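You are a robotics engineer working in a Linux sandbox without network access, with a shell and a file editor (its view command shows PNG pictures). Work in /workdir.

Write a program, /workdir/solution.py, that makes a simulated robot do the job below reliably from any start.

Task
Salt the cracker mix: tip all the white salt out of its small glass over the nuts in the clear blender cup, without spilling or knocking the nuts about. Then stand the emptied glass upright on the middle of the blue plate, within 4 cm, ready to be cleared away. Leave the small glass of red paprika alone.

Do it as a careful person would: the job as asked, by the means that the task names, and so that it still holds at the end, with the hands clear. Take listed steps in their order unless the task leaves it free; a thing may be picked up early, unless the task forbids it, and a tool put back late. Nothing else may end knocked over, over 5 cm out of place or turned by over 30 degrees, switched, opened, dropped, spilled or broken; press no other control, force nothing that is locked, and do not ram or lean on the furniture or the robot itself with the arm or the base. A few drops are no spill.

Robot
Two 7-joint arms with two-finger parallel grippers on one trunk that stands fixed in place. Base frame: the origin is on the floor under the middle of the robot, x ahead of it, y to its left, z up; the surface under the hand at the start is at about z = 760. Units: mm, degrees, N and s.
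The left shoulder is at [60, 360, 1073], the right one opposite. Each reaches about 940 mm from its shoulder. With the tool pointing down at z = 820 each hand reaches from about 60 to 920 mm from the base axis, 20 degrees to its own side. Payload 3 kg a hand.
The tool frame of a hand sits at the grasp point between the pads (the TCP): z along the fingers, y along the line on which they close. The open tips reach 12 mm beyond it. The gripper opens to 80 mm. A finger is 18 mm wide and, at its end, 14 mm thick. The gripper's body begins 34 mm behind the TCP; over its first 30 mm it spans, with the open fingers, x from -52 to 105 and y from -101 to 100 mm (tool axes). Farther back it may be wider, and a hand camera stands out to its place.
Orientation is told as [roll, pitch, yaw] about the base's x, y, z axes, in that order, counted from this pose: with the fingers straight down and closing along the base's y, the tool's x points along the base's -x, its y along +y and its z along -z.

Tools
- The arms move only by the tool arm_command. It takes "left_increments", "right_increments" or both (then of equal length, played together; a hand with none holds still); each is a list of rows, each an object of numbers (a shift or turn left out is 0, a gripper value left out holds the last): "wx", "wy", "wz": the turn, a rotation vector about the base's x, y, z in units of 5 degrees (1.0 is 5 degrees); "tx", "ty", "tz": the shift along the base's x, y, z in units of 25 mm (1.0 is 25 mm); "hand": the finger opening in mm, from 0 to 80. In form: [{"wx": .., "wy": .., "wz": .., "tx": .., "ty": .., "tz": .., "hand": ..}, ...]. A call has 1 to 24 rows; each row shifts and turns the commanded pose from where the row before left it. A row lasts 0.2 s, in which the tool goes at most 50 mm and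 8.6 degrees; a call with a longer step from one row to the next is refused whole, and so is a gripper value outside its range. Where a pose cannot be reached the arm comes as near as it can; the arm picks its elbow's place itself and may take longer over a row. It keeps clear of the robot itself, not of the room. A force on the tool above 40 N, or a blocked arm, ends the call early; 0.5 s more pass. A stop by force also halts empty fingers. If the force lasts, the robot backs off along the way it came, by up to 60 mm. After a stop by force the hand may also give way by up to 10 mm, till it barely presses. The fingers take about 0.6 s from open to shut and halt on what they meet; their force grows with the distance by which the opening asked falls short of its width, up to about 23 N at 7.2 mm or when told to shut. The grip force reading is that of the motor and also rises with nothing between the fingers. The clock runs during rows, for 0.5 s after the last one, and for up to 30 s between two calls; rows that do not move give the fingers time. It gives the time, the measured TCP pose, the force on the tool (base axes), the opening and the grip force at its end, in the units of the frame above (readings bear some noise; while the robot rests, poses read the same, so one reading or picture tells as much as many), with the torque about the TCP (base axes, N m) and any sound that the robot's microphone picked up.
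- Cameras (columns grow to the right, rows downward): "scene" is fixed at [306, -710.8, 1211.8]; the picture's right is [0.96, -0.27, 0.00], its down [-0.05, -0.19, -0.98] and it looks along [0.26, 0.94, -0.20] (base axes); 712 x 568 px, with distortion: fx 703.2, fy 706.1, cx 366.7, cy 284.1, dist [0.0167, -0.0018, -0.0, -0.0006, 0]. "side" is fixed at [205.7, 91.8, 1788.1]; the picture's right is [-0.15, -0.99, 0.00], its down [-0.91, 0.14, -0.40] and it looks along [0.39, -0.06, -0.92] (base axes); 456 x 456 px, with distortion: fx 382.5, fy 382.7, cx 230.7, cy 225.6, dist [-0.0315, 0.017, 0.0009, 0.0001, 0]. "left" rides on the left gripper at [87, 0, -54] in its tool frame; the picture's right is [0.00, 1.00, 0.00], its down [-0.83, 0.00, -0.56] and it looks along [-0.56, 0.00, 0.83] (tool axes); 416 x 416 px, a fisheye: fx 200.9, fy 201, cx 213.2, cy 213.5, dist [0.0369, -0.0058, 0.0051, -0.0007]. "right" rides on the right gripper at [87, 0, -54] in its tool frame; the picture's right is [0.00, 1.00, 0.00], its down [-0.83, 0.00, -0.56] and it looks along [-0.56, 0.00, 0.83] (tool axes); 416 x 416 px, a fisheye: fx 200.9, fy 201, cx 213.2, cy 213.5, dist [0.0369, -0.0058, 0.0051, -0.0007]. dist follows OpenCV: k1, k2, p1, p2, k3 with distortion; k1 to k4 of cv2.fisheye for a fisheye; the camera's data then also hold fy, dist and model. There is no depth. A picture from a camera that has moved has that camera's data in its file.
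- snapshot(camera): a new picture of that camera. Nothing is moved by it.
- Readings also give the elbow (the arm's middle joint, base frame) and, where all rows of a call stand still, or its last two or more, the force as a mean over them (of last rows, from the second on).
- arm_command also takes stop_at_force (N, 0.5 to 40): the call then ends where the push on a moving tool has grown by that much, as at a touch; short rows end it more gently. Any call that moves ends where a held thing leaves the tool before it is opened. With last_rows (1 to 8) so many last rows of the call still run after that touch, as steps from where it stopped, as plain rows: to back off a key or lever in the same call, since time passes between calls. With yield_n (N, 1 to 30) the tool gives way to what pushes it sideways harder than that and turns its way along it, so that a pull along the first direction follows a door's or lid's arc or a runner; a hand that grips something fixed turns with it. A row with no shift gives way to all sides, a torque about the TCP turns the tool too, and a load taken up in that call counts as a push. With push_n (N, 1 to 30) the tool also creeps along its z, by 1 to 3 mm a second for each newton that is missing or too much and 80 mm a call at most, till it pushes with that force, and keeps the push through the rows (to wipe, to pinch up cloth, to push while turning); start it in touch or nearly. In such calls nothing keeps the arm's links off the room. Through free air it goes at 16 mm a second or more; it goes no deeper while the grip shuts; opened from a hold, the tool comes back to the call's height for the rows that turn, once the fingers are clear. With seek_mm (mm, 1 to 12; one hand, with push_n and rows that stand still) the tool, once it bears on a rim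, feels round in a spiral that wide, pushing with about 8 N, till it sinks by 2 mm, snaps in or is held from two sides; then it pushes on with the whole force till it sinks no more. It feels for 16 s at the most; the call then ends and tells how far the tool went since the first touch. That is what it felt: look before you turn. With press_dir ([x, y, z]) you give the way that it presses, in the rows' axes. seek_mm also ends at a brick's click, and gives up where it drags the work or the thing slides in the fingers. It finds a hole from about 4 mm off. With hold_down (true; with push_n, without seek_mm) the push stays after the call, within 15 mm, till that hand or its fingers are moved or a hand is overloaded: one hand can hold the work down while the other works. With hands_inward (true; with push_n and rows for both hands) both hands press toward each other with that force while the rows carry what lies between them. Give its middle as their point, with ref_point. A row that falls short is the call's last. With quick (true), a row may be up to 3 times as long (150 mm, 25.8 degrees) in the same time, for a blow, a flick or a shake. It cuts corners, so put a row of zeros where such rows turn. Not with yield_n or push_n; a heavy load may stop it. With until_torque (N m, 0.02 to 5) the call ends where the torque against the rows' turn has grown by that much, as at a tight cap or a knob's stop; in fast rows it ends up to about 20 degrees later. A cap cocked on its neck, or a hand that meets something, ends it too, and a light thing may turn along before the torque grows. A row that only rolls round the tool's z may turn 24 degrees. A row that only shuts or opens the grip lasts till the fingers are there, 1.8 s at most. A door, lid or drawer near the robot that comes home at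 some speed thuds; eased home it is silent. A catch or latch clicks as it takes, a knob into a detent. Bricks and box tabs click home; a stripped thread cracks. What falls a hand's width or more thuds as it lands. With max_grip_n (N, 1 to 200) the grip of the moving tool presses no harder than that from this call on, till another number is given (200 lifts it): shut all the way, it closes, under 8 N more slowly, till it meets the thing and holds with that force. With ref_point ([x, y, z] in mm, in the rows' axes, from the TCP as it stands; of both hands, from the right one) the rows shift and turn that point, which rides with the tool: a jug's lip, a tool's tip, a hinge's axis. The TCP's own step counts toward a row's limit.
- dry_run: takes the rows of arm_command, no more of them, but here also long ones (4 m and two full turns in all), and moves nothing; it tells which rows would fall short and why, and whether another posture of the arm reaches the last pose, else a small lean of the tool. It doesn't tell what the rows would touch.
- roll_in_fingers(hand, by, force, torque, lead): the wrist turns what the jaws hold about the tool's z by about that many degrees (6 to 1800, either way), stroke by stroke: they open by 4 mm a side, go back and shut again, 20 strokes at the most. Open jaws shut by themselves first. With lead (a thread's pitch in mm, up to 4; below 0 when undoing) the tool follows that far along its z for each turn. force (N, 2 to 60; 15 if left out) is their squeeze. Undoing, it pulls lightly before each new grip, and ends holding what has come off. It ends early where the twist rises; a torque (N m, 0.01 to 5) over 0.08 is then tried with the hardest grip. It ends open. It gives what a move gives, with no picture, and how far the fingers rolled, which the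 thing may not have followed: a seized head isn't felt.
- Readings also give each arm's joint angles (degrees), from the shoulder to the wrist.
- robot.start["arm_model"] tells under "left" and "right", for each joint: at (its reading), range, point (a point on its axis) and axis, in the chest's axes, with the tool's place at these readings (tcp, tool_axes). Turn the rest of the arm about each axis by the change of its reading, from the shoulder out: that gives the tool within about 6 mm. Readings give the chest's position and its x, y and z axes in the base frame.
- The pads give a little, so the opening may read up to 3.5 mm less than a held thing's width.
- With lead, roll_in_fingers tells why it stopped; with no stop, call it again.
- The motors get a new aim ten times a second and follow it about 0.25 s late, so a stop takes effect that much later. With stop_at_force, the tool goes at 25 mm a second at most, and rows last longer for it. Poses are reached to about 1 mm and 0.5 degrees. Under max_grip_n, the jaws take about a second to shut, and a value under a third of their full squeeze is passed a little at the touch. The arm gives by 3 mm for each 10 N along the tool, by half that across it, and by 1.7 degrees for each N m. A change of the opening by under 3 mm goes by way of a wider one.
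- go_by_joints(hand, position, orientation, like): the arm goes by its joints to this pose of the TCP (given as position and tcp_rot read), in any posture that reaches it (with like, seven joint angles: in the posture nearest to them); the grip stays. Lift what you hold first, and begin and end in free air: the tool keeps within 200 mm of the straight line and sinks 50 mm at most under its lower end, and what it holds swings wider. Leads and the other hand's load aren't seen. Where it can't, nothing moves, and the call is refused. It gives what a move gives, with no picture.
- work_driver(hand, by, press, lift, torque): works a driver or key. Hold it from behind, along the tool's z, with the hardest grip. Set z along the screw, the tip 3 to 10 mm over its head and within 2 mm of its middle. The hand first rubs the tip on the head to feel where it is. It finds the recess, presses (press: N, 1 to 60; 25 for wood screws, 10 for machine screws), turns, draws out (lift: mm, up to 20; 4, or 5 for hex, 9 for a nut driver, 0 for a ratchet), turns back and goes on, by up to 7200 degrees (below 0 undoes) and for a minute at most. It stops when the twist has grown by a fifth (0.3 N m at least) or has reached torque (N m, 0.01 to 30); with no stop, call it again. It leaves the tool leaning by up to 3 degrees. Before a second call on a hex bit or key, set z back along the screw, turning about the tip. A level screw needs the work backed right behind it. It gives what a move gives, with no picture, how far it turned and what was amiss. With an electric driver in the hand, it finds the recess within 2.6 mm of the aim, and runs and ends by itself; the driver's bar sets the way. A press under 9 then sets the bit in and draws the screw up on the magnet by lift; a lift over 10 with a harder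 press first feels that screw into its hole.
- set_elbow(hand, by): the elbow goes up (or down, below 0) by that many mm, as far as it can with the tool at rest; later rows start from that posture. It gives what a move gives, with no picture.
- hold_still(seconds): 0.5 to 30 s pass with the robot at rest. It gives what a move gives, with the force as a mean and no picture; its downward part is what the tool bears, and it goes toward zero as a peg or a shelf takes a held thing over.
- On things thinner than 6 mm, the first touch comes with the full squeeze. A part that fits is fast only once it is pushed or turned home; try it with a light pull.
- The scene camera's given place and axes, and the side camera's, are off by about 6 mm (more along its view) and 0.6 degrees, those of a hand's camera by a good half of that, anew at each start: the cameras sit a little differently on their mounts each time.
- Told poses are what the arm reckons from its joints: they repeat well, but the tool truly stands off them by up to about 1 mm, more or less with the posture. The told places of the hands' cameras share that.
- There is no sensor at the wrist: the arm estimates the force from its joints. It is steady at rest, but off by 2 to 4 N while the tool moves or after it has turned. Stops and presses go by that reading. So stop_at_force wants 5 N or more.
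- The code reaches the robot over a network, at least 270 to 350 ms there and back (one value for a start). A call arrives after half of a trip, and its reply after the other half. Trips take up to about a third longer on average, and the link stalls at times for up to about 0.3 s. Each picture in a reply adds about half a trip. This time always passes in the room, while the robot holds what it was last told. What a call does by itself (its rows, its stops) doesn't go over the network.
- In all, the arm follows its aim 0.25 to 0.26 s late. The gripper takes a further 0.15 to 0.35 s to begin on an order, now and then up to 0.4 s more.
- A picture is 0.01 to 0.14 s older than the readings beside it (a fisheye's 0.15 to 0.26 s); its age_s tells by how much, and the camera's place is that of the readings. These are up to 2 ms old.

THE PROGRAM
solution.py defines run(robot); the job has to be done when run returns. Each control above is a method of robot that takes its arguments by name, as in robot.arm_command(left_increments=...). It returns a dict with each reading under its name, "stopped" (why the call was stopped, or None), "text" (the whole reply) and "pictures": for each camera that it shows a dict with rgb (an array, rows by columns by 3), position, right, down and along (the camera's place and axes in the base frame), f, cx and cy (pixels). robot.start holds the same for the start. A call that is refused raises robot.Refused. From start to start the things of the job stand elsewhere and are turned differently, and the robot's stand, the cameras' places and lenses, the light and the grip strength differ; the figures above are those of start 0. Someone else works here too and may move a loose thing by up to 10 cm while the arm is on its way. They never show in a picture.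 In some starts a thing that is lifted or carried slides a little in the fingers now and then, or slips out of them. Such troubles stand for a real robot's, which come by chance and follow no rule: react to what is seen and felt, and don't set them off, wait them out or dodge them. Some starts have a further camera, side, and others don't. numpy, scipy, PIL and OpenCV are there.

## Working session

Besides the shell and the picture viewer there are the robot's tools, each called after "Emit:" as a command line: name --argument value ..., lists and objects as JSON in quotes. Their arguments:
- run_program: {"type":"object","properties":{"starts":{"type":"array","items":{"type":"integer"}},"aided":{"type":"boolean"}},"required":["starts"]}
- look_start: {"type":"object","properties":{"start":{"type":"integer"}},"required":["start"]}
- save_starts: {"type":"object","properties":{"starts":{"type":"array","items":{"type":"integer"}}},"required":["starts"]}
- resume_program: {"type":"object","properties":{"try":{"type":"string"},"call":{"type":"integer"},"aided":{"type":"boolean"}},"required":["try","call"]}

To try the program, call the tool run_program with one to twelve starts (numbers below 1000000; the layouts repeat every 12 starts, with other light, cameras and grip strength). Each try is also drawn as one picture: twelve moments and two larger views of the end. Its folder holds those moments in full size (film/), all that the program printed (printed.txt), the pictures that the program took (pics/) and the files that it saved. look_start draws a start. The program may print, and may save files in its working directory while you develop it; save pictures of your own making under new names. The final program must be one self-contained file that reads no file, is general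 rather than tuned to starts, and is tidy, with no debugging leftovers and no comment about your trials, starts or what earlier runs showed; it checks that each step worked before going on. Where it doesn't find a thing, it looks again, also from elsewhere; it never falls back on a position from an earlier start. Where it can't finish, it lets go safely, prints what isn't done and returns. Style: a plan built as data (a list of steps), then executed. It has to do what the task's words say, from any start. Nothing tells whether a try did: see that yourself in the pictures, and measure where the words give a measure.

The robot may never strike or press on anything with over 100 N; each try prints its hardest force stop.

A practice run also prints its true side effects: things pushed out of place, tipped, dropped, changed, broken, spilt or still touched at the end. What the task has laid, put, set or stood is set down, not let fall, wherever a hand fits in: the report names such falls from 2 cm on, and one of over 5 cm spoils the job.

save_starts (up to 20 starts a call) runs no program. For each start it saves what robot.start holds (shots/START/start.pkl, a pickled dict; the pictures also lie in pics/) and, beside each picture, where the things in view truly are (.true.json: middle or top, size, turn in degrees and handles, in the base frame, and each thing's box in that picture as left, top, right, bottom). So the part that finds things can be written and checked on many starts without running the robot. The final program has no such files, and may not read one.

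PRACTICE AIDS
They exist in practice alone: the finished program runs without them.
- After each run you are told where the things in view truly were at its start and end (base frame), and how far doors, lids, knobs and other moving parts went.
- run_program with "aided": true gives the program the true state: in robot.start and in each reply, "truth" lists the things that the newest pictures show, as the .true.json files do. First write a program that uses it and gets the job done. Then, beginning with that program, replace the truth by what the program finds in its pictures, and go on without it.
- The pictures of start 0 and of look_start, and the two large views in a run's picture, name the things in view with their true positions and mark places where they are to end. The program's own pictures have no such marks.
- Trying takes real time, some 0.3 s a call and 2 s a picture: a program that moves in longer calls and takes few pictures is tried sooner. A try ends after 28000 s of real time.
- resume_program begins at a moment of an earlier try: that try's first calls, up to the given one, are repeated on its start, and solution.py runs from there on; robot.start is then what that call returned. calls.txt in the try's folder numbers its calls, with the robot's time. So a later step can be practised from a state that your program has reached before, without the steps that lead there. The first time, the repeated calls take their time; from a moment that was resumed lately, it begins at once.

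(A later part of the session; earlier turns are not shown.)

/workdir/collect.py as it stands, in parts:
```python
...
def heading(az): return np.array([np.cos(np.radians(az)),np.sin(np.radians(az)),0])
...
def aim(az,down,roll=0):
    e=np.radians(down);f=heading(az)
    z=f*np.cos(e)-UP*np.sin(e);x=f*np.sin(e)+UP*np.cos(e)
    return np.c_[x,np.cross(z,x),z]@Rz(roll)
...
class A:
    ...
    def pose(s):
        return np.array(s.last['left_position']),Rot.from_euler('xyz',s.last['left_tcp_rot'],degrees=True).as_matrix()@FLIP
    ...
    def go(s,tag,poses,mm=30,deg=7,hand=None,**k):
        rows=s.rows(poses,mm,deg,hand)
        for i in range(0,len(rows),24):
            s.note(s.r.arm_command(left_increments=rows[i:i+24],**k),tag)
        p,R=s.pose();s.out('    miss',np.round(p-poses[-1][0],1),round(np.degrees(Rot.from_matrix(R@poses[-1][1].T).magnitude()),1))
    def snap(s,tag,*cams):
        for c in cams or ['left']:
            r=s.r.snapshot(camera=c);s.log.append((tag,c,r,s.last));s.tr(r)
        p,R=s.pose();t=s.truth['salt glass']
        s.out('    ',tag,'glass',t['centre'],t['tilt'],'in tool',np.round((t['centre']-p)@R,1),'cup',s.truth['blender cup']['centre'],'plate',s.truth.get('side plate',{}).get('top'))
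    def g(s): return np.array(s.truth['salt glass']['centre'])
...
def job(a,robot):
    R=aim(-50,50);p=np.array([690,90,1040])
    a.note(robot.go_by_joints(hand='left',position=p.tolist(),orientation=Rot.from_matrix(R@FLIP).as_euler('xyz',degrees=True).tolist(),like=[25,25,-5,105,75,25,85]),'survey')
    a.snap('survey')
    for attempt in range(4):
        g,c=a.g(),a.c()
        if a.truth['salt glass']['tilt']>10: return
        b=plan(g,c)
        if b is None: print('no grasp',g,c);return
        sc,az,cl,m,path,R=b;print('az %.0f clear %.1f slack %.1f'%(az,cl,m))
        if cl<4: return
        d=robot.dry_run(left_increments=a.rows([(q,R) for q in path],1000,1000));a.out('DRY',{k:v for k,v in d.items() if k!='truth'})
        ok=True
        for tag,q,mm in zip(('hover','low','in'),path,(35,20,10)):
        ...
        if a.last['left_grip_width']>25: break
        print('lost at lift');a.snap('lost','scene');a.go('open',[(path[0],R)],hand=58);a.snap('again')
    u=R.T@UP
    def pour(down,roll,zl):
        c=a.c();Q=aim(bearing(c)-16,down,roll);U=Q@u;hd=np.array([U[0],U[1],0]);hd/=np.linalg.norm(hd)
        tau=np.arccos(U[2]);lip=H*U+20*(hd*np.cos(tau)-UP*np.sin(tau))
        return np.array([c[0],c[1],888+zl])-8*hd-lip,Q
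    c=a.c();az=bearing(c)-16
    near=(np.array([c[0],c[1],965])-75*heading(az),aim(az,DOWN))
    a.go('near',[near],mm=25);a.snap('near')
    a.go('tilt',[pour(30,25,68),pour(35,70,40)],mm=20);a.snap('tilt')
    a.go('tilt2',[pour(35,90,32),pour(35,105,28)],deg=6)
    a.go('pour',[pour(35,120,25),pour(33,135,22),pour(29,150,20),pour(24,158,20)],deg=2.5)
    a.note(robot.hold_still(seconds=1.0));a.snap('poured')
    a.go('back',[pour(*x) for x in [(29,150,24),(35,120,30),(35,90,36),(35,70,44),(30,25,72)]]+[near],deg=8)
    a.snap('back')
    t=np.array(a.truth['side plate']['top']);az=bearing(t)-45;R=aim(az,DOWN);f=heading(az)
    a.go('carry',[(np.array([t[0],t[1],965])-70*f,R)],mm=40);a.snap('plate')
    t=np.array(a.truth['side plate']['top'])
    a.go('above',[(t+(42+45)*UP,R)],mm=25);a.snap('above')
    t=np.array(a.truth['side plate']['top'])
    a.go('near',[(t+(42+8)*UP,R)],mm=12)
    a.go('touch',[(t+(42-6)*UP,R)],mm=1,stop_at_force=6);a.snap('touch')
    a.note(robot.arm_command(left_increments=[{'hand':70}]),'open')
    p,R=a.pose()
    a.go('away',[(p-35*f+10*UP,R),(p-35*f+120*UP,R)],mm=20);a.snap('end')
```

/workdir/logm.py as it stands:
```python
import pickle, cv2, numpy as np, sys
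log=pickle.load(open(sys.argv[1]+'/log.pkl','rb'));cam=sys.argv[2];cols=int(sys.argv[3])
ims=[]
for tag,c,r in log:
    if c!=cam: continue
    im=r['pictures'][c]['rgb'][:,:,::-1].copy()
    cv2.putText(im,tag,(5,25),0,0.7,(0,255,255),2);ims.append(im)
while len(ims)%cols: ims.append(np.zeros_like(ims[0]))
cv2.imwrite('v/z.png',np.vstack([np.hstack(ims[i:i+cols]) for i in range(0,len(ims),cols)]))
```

```bash
cd /workdir; sed "s/\[\] \[\]//; s/'in tool'//" runs/003_start4/dbg.txt | cut -c1-330; python3 logm.py runs/003_start4 left 5
```

```text
survey t 2.9 [690.3, 90.3, 1039.6] q [44, 16, -22, 114, 60, 26, 105] w 80.1 0.1 F [-1.2, 0.7, -2.0] None 
     survey glass [878.0, -9.0, 816.0] 0 in tool [  6.  -80.1 297.7] cup [848.0, -99.0, 838.0] plate [502.0, -38.0, 766.0]
DRY {'stopped': None, 'text': 'every row is in reach', 'every row is in reach': '', 'pictures': {}}
hover t 6.0 [867.0, 9.6, 935.0] q [24, 60, -6, 60, 94, 39, 72] w 58.0 0.1 F [-3.0, 1.7, -1.3] None 
    miss [-0.1 -0.5  0. ] 0.3
     hover glass [878.0, -9.0, 816.0] 0 in tool [-99.6  -0.5  68.7] cup [848.0, -99.0, 838.0] plate [502.0, -38.0, 766.0]
low t 8.2 [859.8, 23.3, 838.8] q [22, 68, -5, 58, 101, 39, 62] w 58.0 0.1 F [-1.8, 0.7, 0.9] None 
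    miss [0.1 0.2 0.8] 0.3
     low glass [878.0, -9.0, 816.0] 0 in tool [-5.9  0.3 43.1] cup [848.0, -99.0, 838.0] plate [502.0, -38.0, 766.0]
in t 10.2 [876.1, -7.5, 829.6] q [24, 80, -8, 39, 95, 38, 74] w 58.0 0.1 F [-1.0, 1.5, -0.1] None 
    miss [-0.9 -0.2 -0.4] 0.2
     in glass [878.0, -9.0, 816.0] 0 in tool [-11.5  -0.9   7.6] cup [848.0, -99.0, 838.0] plate [502.0, -38.0, 766.0]
shut t 12.5 [876.3, -7.1, 829.6] q [24, 80, -7, 39, 96, 38, 74] w 38.9 31.2 F [-1.6, 0.5, -0.1] None 
lift t 15.3 [870.1, 5.0, 955.6] q [26, 59, -10, 59, 94, 40, 75] w 39.8 30.7 F [0.7, 0.7, -3.0] None 
    miss [ 0.5 -0.8  0.6] 0.1
     lift glass [871.0, 3.0, 939.0] 0 in tool [-14.3   0.2   8.8] cup [848.0, -99.0, 838.0] plate [502.0, -38.0, 766.0]
near t 17.5 [795.8, -44.7, 964.6] q [33, 47, -3, 75, 117, 18, 58] w 39.4 31.2 F [-2.7, 3.1, -2.1] None 
    miss [-0.3  0.1 -0.4] 0.3
     near glass [797.0, -47.0, 948.0] 1 in tool [-14.2   0.7   9. ] cup [848.0, -99.0, 838.0] plate [502.0, -38.0, 766.0]
tilt t 21.0 [873.0, -83.1, 937.9] q [36, 77, -22, 34, 68, 26, 54] w 38.9 30.6 F [-3.2, 2.5, 0.2] None 
    miss [ 0.  -0.7 -0.7] 0.3
     tilt glass [885.0, -78.0, 929.0] 60 in tool [-13.    0.1   8.9] cup [848.0, -99.0, 838.0] plate [502.0, -38.0, 766.0]
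tilt2 t 23.6 [870.8, -92.2, 935.6] q [35, 80, -20, 29, 64, 26, 22] w 38.9 30.7 F [-3.5, 1.6, -1.6] None 
    miss [0.9 0.6 0.2] 0.3
pour t 29.2 [854.1, -101.0, 933.0] q [34, 73, -4, 40, 86, 13, -66] w 38.8 30.6 F [-2.6, 1.2, -2.1] None 
    miss [-0.4  0.5  0.6] 0.3
     poured glass [867.0, -107.0, 940.0] 128 in tool [-13.2   0.5   9.2] cup [848.0, -99.0, 838.0] plate [502.0, -38.0, 766.0]
back t 37.0 [795.7, -44.9, 965.3] q [32, 47, -2, 75, 117, 17, 56] w 38.8 30.4 F [-0.9, 1.4, -2.1] None 
    miss [-0.4 -0.1  0.3] 0.3
     back glass [798.0, -48.0, 950.0] 1 in tool [-12.4   0.6   9.7] cup [848.0, -99.0, 838.0] plate [502.0, -38.0, 766.0]
carry t 39.8 [498.4, 31.5, 965.3] q [23, 7, 2, 137, 97, 54, 39] w 37.7 27.5 F [-0.2, 2.3, -2.0] None 
    miss [ 0.1 -0.4  0.3] 0.2
     plate glass [499.0, 29.0, 955.0] 1 in tool [-8.4 -0.5  6.5] cup [848.0, -99.0, 838.0] plate [502.0, -38.0, 766.0]
above t 42.2 [502.3, -38.2, 853.7] q [29, 27, 3, 126, 110, 52, 27] w 37.7 26.5 F [-1.5, 0.7, -1.1] None 
    miss [ 0.3 -0.2  0.7] 0.2
     above glass [502.0, -41.0, 843.0] 1 in tool [-8.6  0.5  6.9] cup [848.0, -99.0, 838.0] plate [502.0, -38.0, 766.0]
near t 44.2 [501.3, -36.8, 815.2] q [28, 33, 3, 124, 112, 54, 23] w 37.7 27.6 F [1.1, 2.1, -0.9] None 
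    miss [-0.7  1.2 -0.8] 0.3
touch t 47.8 [501.7, -38.7, 804.4] q [28, 35, 3, 123, 112, 54, 22] w 37.7 27.4 F [-4.0, -0.6, 1.8] None 
    miss [-0.3 -0.7  2.4] 0.3
     touch glass [502.0, -42.0, 795.0] 1 in tool [-7.3 -0.2  6.8] cup [848.0, -99.0, 838.0] plate [502.0, -38.0, 766.0]
open t 49.6 [501.6, -38.6, 802.9] q [28, 35, 3, 123, 112, 54, 22] w 69.9 0.0 F [-4.7, -0.3, -0.9] None 
away t 52.0 [499.8, -3.1, 923.2] q [26, 15, 3, 133, 103, 53, 34] w 69.9 0.1 F [-2.0, 0.2, -3.6] None 
    miss [0.  0.5 0.3] 0.1
     end glass [502.0, -41.0, 794.0] 0 in tool [-102.4   -0.5   87.4] cup [848.0, -99.0, 838.0] plate [502.0, -38.0, 766.0]Traceback (most recent call last):
  File "/workdir/logm.py", line 4, in <module>
    for tag,c,r in log:
        ^^^^^^^
ValueError: too many values to unpack (expected 3)
```

View /workdir/v/z.png

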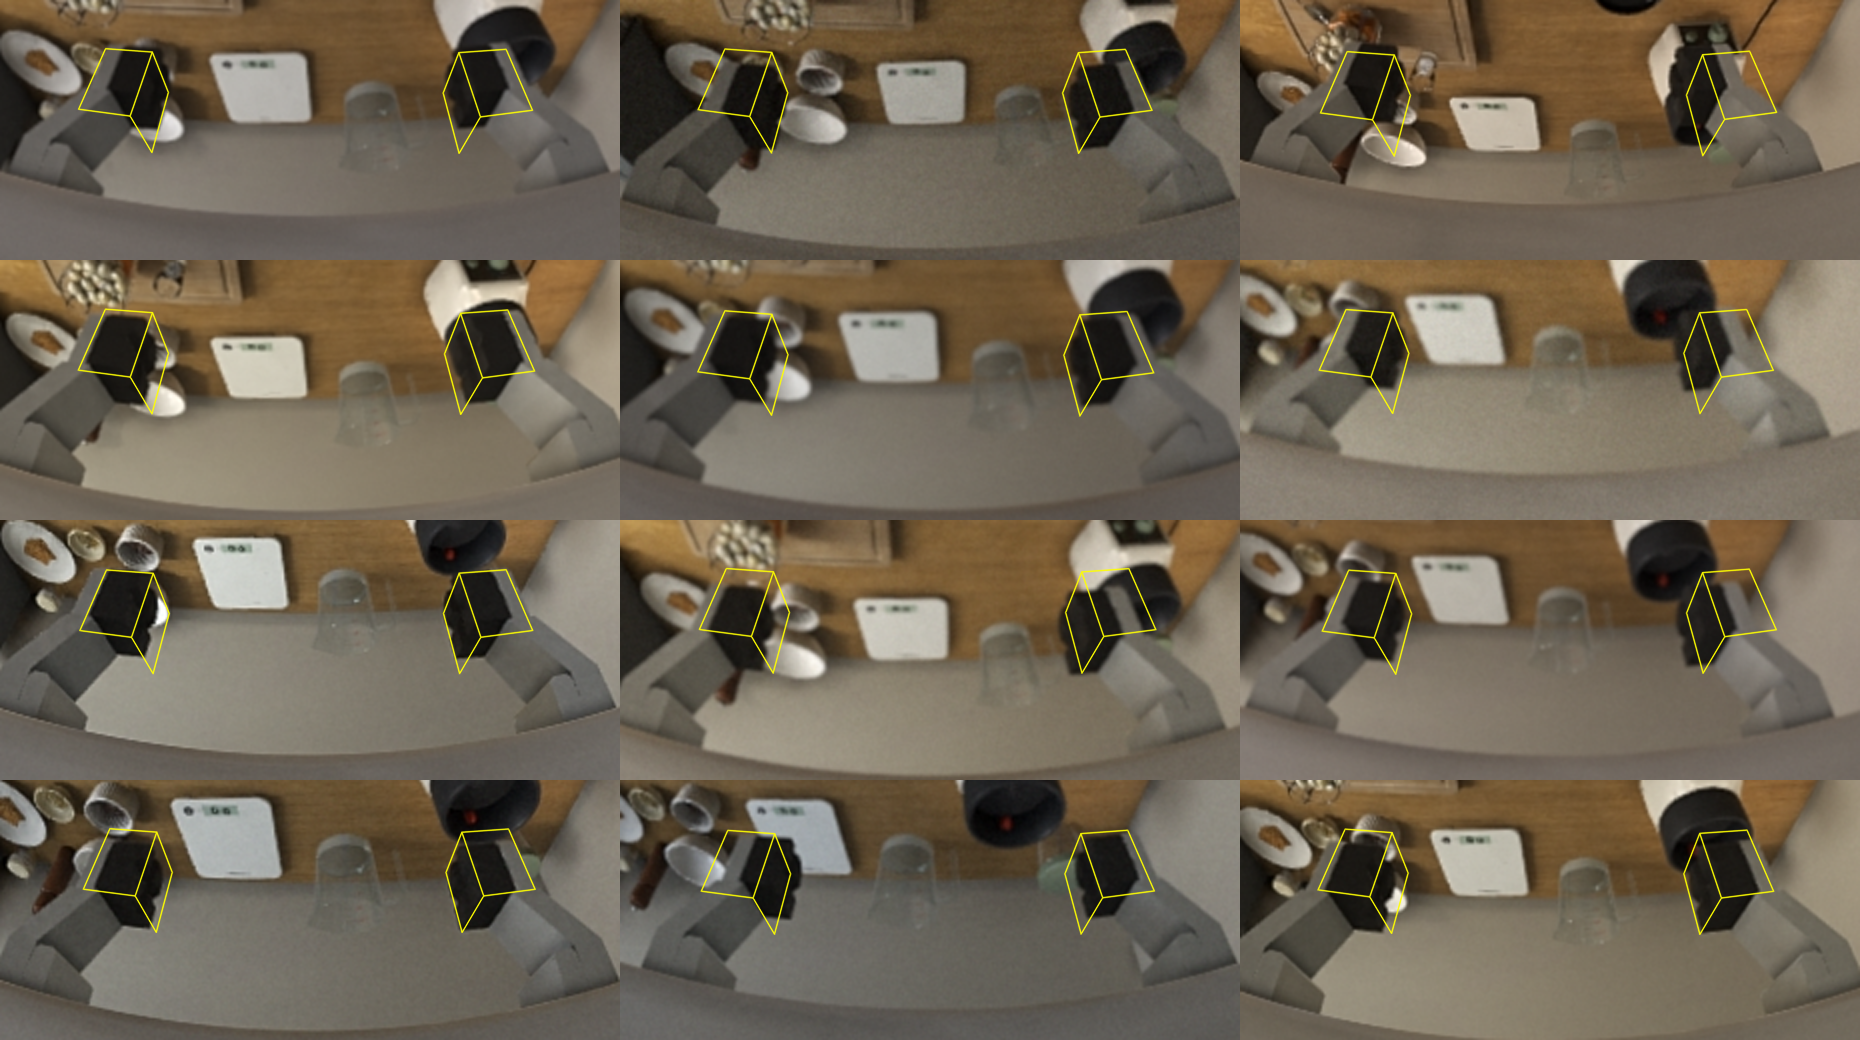

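```bash
cd /workdir && sed -i 's/for tag,c,r in log:/for tag,c,r,*_ in log:/' logm.py && python3 logm.py runs/003_start4 left 5; python3 - <<'E'
import pickle
for s in (4,2,11):
    log=pickle.load(open(f'runs/003_start{s}/log.pkl','rb'))
    for tag,c,r,last in log:
        if tag=='touch':
            print([l for l in last['text'].split('\n') if not l.startswith(('right','chest'))], [k for k in last if not k.startswith(('left_','right_','chest'))])
E
grep -h "in tool" runs/003_start2/dbg.txt runs/003_start11/dbg.txt | cut -c1-90; grep -hA1 "^touch" runs/003_start2/dbg.txt runs/003_start11/dbg.txt
```

```text
['clock: 47.8', 'left_position: [501.7, -38.7, 804.4]', 'left_tcp_rot: [0.5, 66.2, 93.5]', 'left_wrist_force: [-4.0, -0.6, 1.8]', 'left_torque: [-0.06, -0.13, 0.32]', 'left_grip_width: 37.7', 'left_grip_force: 27.4', 'left_joint angles: [28.2, 34.6, 3.3, 123.1, 112.4, 53.8, 22.0]', 'left_elbow: [276.0, 239.1, 1285.9]', "left joints allow a turn about the tool's z of: [270.0, -100.0]"] ['stopped', 'text', 'clock', "left joints allow a turn about the tool's z of", 'truth', 'pictures']
['clock: 51.1', 'left_position: [477.0, 379.6, 808.3]', 'left_tcp_rot: [-0.8, 65.8, 136.8]', 'left_wrist_force: [-0.4, -0.6, 0.4]', 'left_torque: [0.01, 0.0, 0.18]', 'left_grip_width: 38.8', 'left_grip_force: 25.8', 'left_joint angles: [6.7, 21.9, -25.9, 153.4, 116.6, 71.0, 10.8]', 'left_elbow: [250.1, 374.0, 1339.1]', "left joints allow a turn about the tool's z of: [260.0, -110.0]", "stopped in row 11 (left hand): the force on the tool changed by as much as was asked; the commanded pose now lies on the row's line, as far along as the tool got"] ['stopped', 'text', 'clock', "left joints allow a turn about the tool's z of", 'stopped in row 11 (left hand)', 'truth', 'pictures']
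['clock: 48.7', 'left_position: [525.4, -162.1, 807.3]', 'left_tcp_rot: [-0.1, 65.7, 86.6]', 'left_wrist_force: [1.2, 2.6, 0.1]', 'left_torque: [-0.08, -0.05, -0.15]', 'left_grip_width: 38.9', 'left_grip_force: 21.3', 'left_joint angles: [36.7, 45.1, 4.2, 102.3, 106.6, 48.0, 33.3]', 'left_elbow: [282.1, 186.9, 1238.1]', "left joints allow a turn about the tool's z of: [250.0, -80.0]", "stopped in row 11 (left hand): the force on the tool changed by as much as was asked; the commanded pose now lies on the row's line, as far along as the tool got"] ['stopped', 'text', 'clock', "left joints allow a turn about the tool's z of", 'stopped in row 11 (left hand)', 'truth', 'pictures']
     survey glass [881.0, 53.0, 816.0] 0 in tool [ -27.4 -122.7  268.7] cup [798.0, -49.0,
     hover glass [881.0, 53.0, 816.0] 0 in tool [-99.9   0.3  68.6] cup [798.0, -49.0, 838
     low glass [881.0, 53.0, 816.0] 0 in tool [-5.4  0.1 42.6] cup [798.0, -49.0, 838.0] p
     in glass [881.0, 53.0, 816.0] 0 in tool [-11.9  -0.7   7.6] cup [798.0, -49.0, 838.0]
     lift glass [873.0, 65.0, 941.0] 1 in tool [-11.3   0.5   7.8] cup [798.0, -49.0, 838.
     near glass [747.0, 2.0, 952.0] 1 in tool [-11.3  -0.1   8.2] cup [798.0, -49.0, 838.0
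     tilt glass [832.0, -28.0, 931.0] 61 in tool [-10.6   0.1   7.6] cup [798.0, -49.0, 83
     poured glass [815.0, -57.0, 938.0] 128 in tool [-10.6   0.2   8. ] cup [798.0, -49.0,
     back glass [747.0, 2.0, 951.0] 1 in tool [-11.4  -0.4   8.2] cup [798.0, -49.0, 838.0
     plate glass [427.0, 425.0, 951.0] 0 in tool [-11.5  -0.5   7.8] cup [798.0, -49.0, 83
     above glass [479.0, 377.0, 839.0] 0 in tool [-12.    0.8   7.9] cup [798.0, -49.0, 83
     touch glass [479.0, 378.0, 795.0] 1 in tool [-11.1  -0.1   7.8] cup [798.0, -49.0, 83
     end glass [479.0, 378.0, 794.0] 0 in tool [-106.6   -0.3   89.2] cup [798.0, -49.0, 8
     survey glass [792.0, -58.0, 816.0] 0 in tool [ -5.9  16.9 286.7] cup [798.0, -149.0, 
     hover glass [792.0, -58.0, 816.0] 0 in tool [-100.5   -0.6   67.8] cup [798.0, -149.0
     low glass [792.0, -58.0, 816.0] 0 in tool [-4.9  0.7 43.9] cup [798.0, -149.0, 838.0]
     in glass [792.0, -58.0, 816.0] 0 in tool [-12.3  -0.4   7.4] cup [798.0, -149.0, 838.
     lift glass [786.0, -45.0, 942.0] 0 in tool [-10.8   0.6   7.2] cup [798.0, -149.0, 83
     near glass [751.0, -93.0, 953.0] 0 in tool [-10.4   1.    7.1] cup [798.0, -149.0, 83
     tilt glass [833.0, -131.0, 931.0] 61 in tool [-10.2   0.6   6.6] cup [798.0, -149.0, 
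     poured glass [814.0, -159.0, 938.0] 127 in tool [-10.2   0.    7.2] cup [798.0, -149.
     back glass [751.0, -93.0, 952.0] 1 in tool [-11.    0.8   6.9] cup [798.0, -149.0, 83
     plate glass [529.0, -94.0, 952.0] 0 in tool [-10.3  -0.2   7.8] cup [798.0, -149.0, 8
     above glass [524.0, -165.0, 840.0] 0 in tool [-12.1   0.6   8.2] cup [798.0, -149.0, 
     touch glass [525.0, -164.0, 794.0] 0 in tool [-11.3   0.3   7.2] cup [798.0, -149.0, 
     end glass [525.0, -164.0, 794.0] 0 in tool [-1.069e+02  1.000e-01  8.810e+01] cup [79
touch t 51.1 [477.0, 379.6, 808.3] q [7, 22, -26, 153, 117, 71, 11] w 38.8 25.8 F [-0.4, -0.6, 0.4] stopped in row 11 (left hand): the force on the tool changed by as much as was asked; the commanded pose now lies on the row's line, as far along as the tool got [] ["stopped in row 11 (left hand): the force on the tool changed by as much as was asked; the commanded pose now lies on the row's line, as far along as the tool got"]
    miss [0.  0.6 6.3] 0.4
--
touch t 48.7 [525.4, -162.1, 807.3] q [37, 45, 4, 102, 107, 48, 33] w 38.9 21.3 F [1.2, 2.6, 0.1] stopped in row 11 (left hand): the force on the tool changed by as much as was asked; the commanded pose now lies on the row's line, as far along as the tool got [] ["stopped in row 11 (left hand): the force on the tool changed by as much as was asked; the commanded pose now lies on the row's line, as far along as the tool got"]
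    miss [ 0.4 -0.1  5.3] 0.3
```

View /workdir/v/z.png

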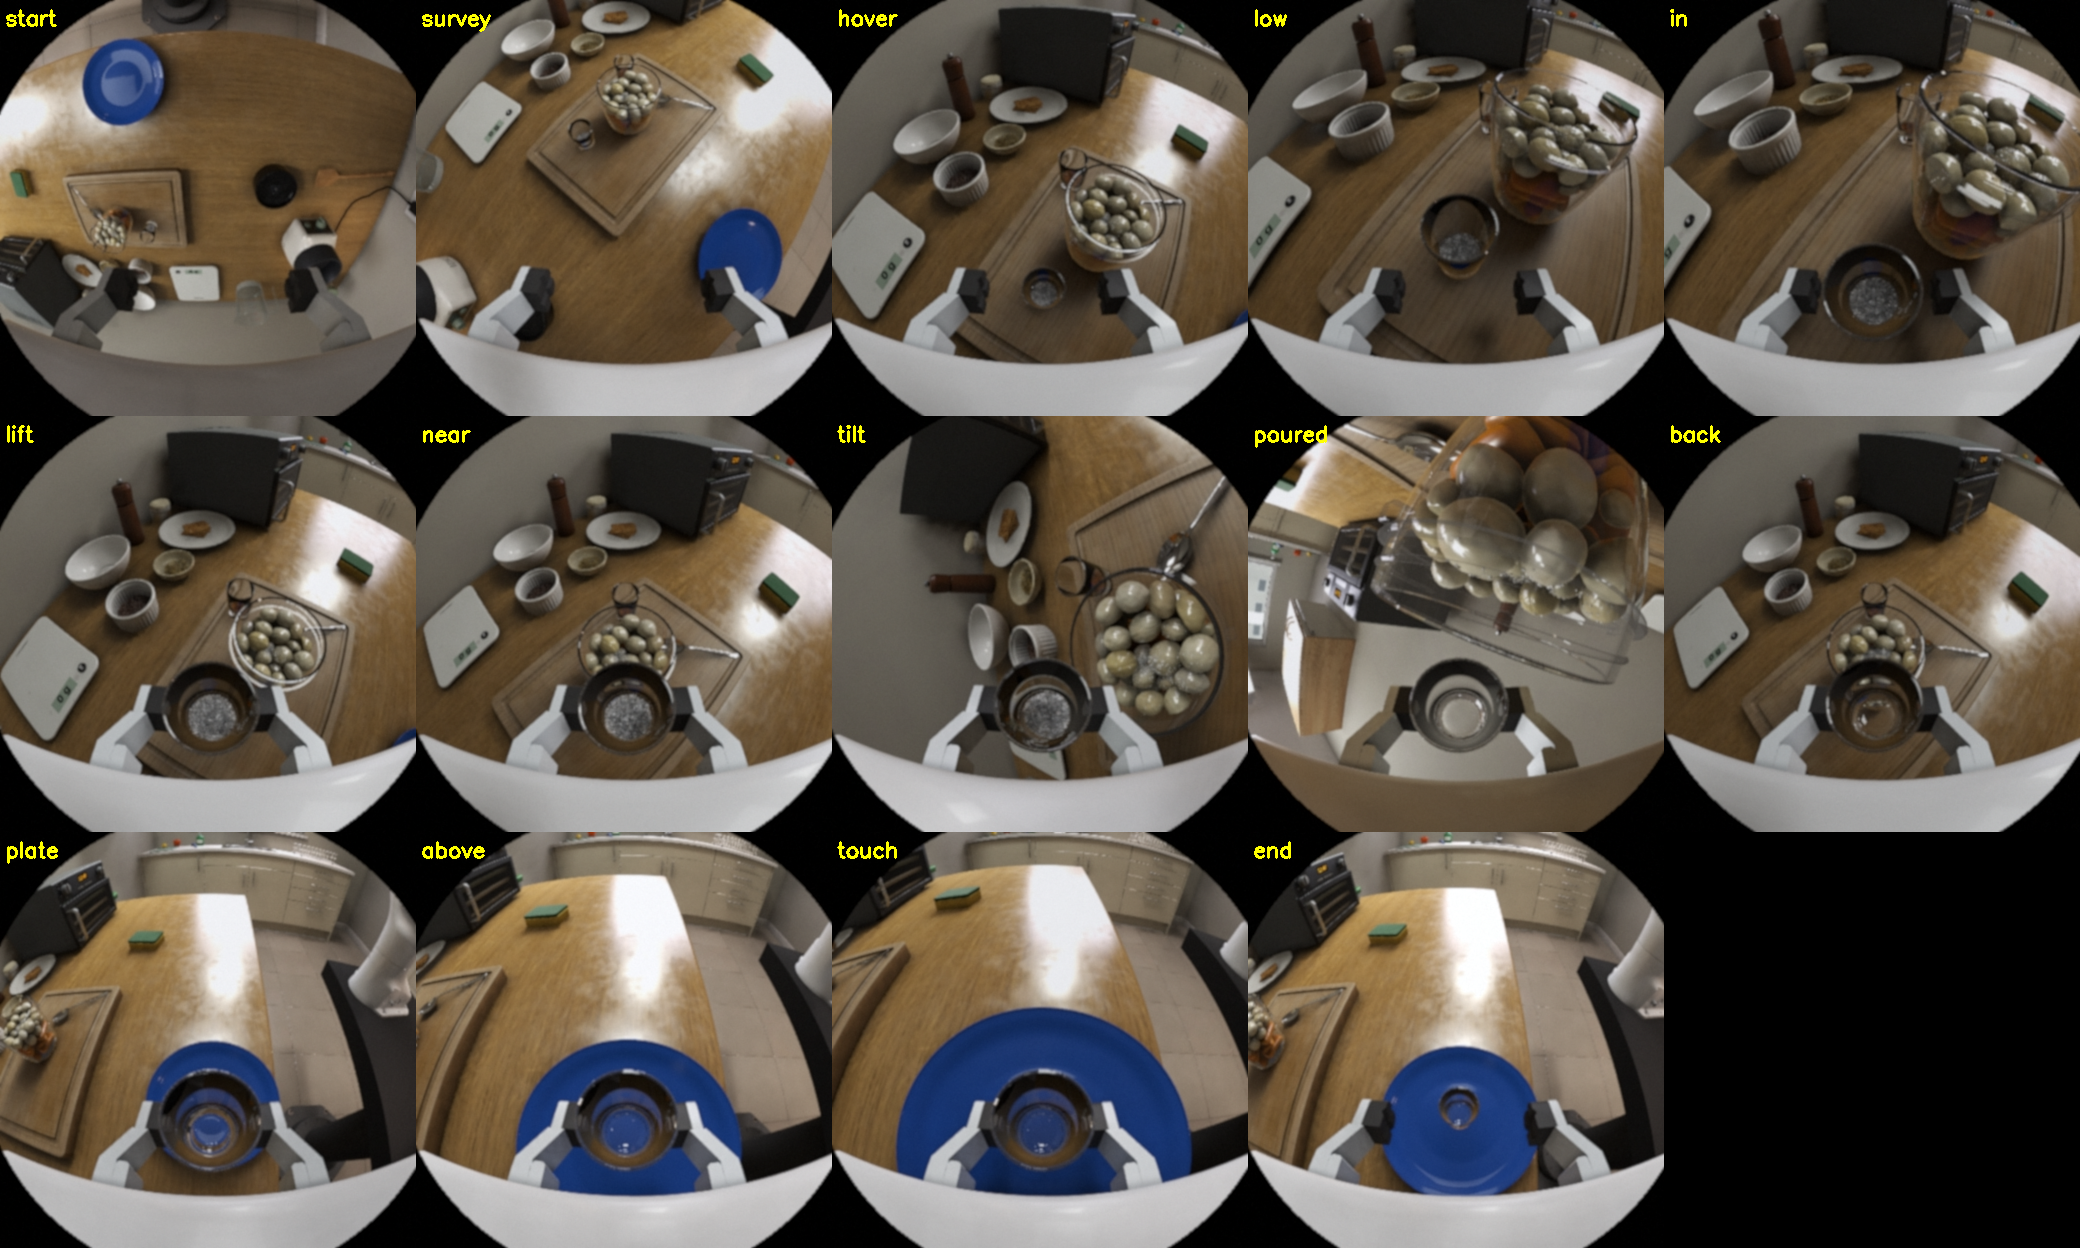

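```bash
cd /workdir && python3 - <<'E'
s=open('collect.py').read()
s=s.replace("    a.snap('survey')\n","    a.snap('survey')\n    a.go('survey2',[(np.array([790,130,1020.]),aim(-60,42))],mm=45);a.snap('survey2')\n")
s=s.replace("-75*heading(az)","-105*heading(az)").replace("-70*f,R)],mm=40)","-130*f,R)],mm=40)").replace("t+(42-6)*UP","t+(42-12)*UP")
s=s.replace("    a.snap('back')\n","")
s=s.replace("        p,R=s.pose();t=s.truth['salt glass']\n","        p,R=s.pose();t=s.truth['salt glass']\n")
open('collect.py','w').write(s);open('solution.py','w').write(s)
E
```

```text
(no output)
```

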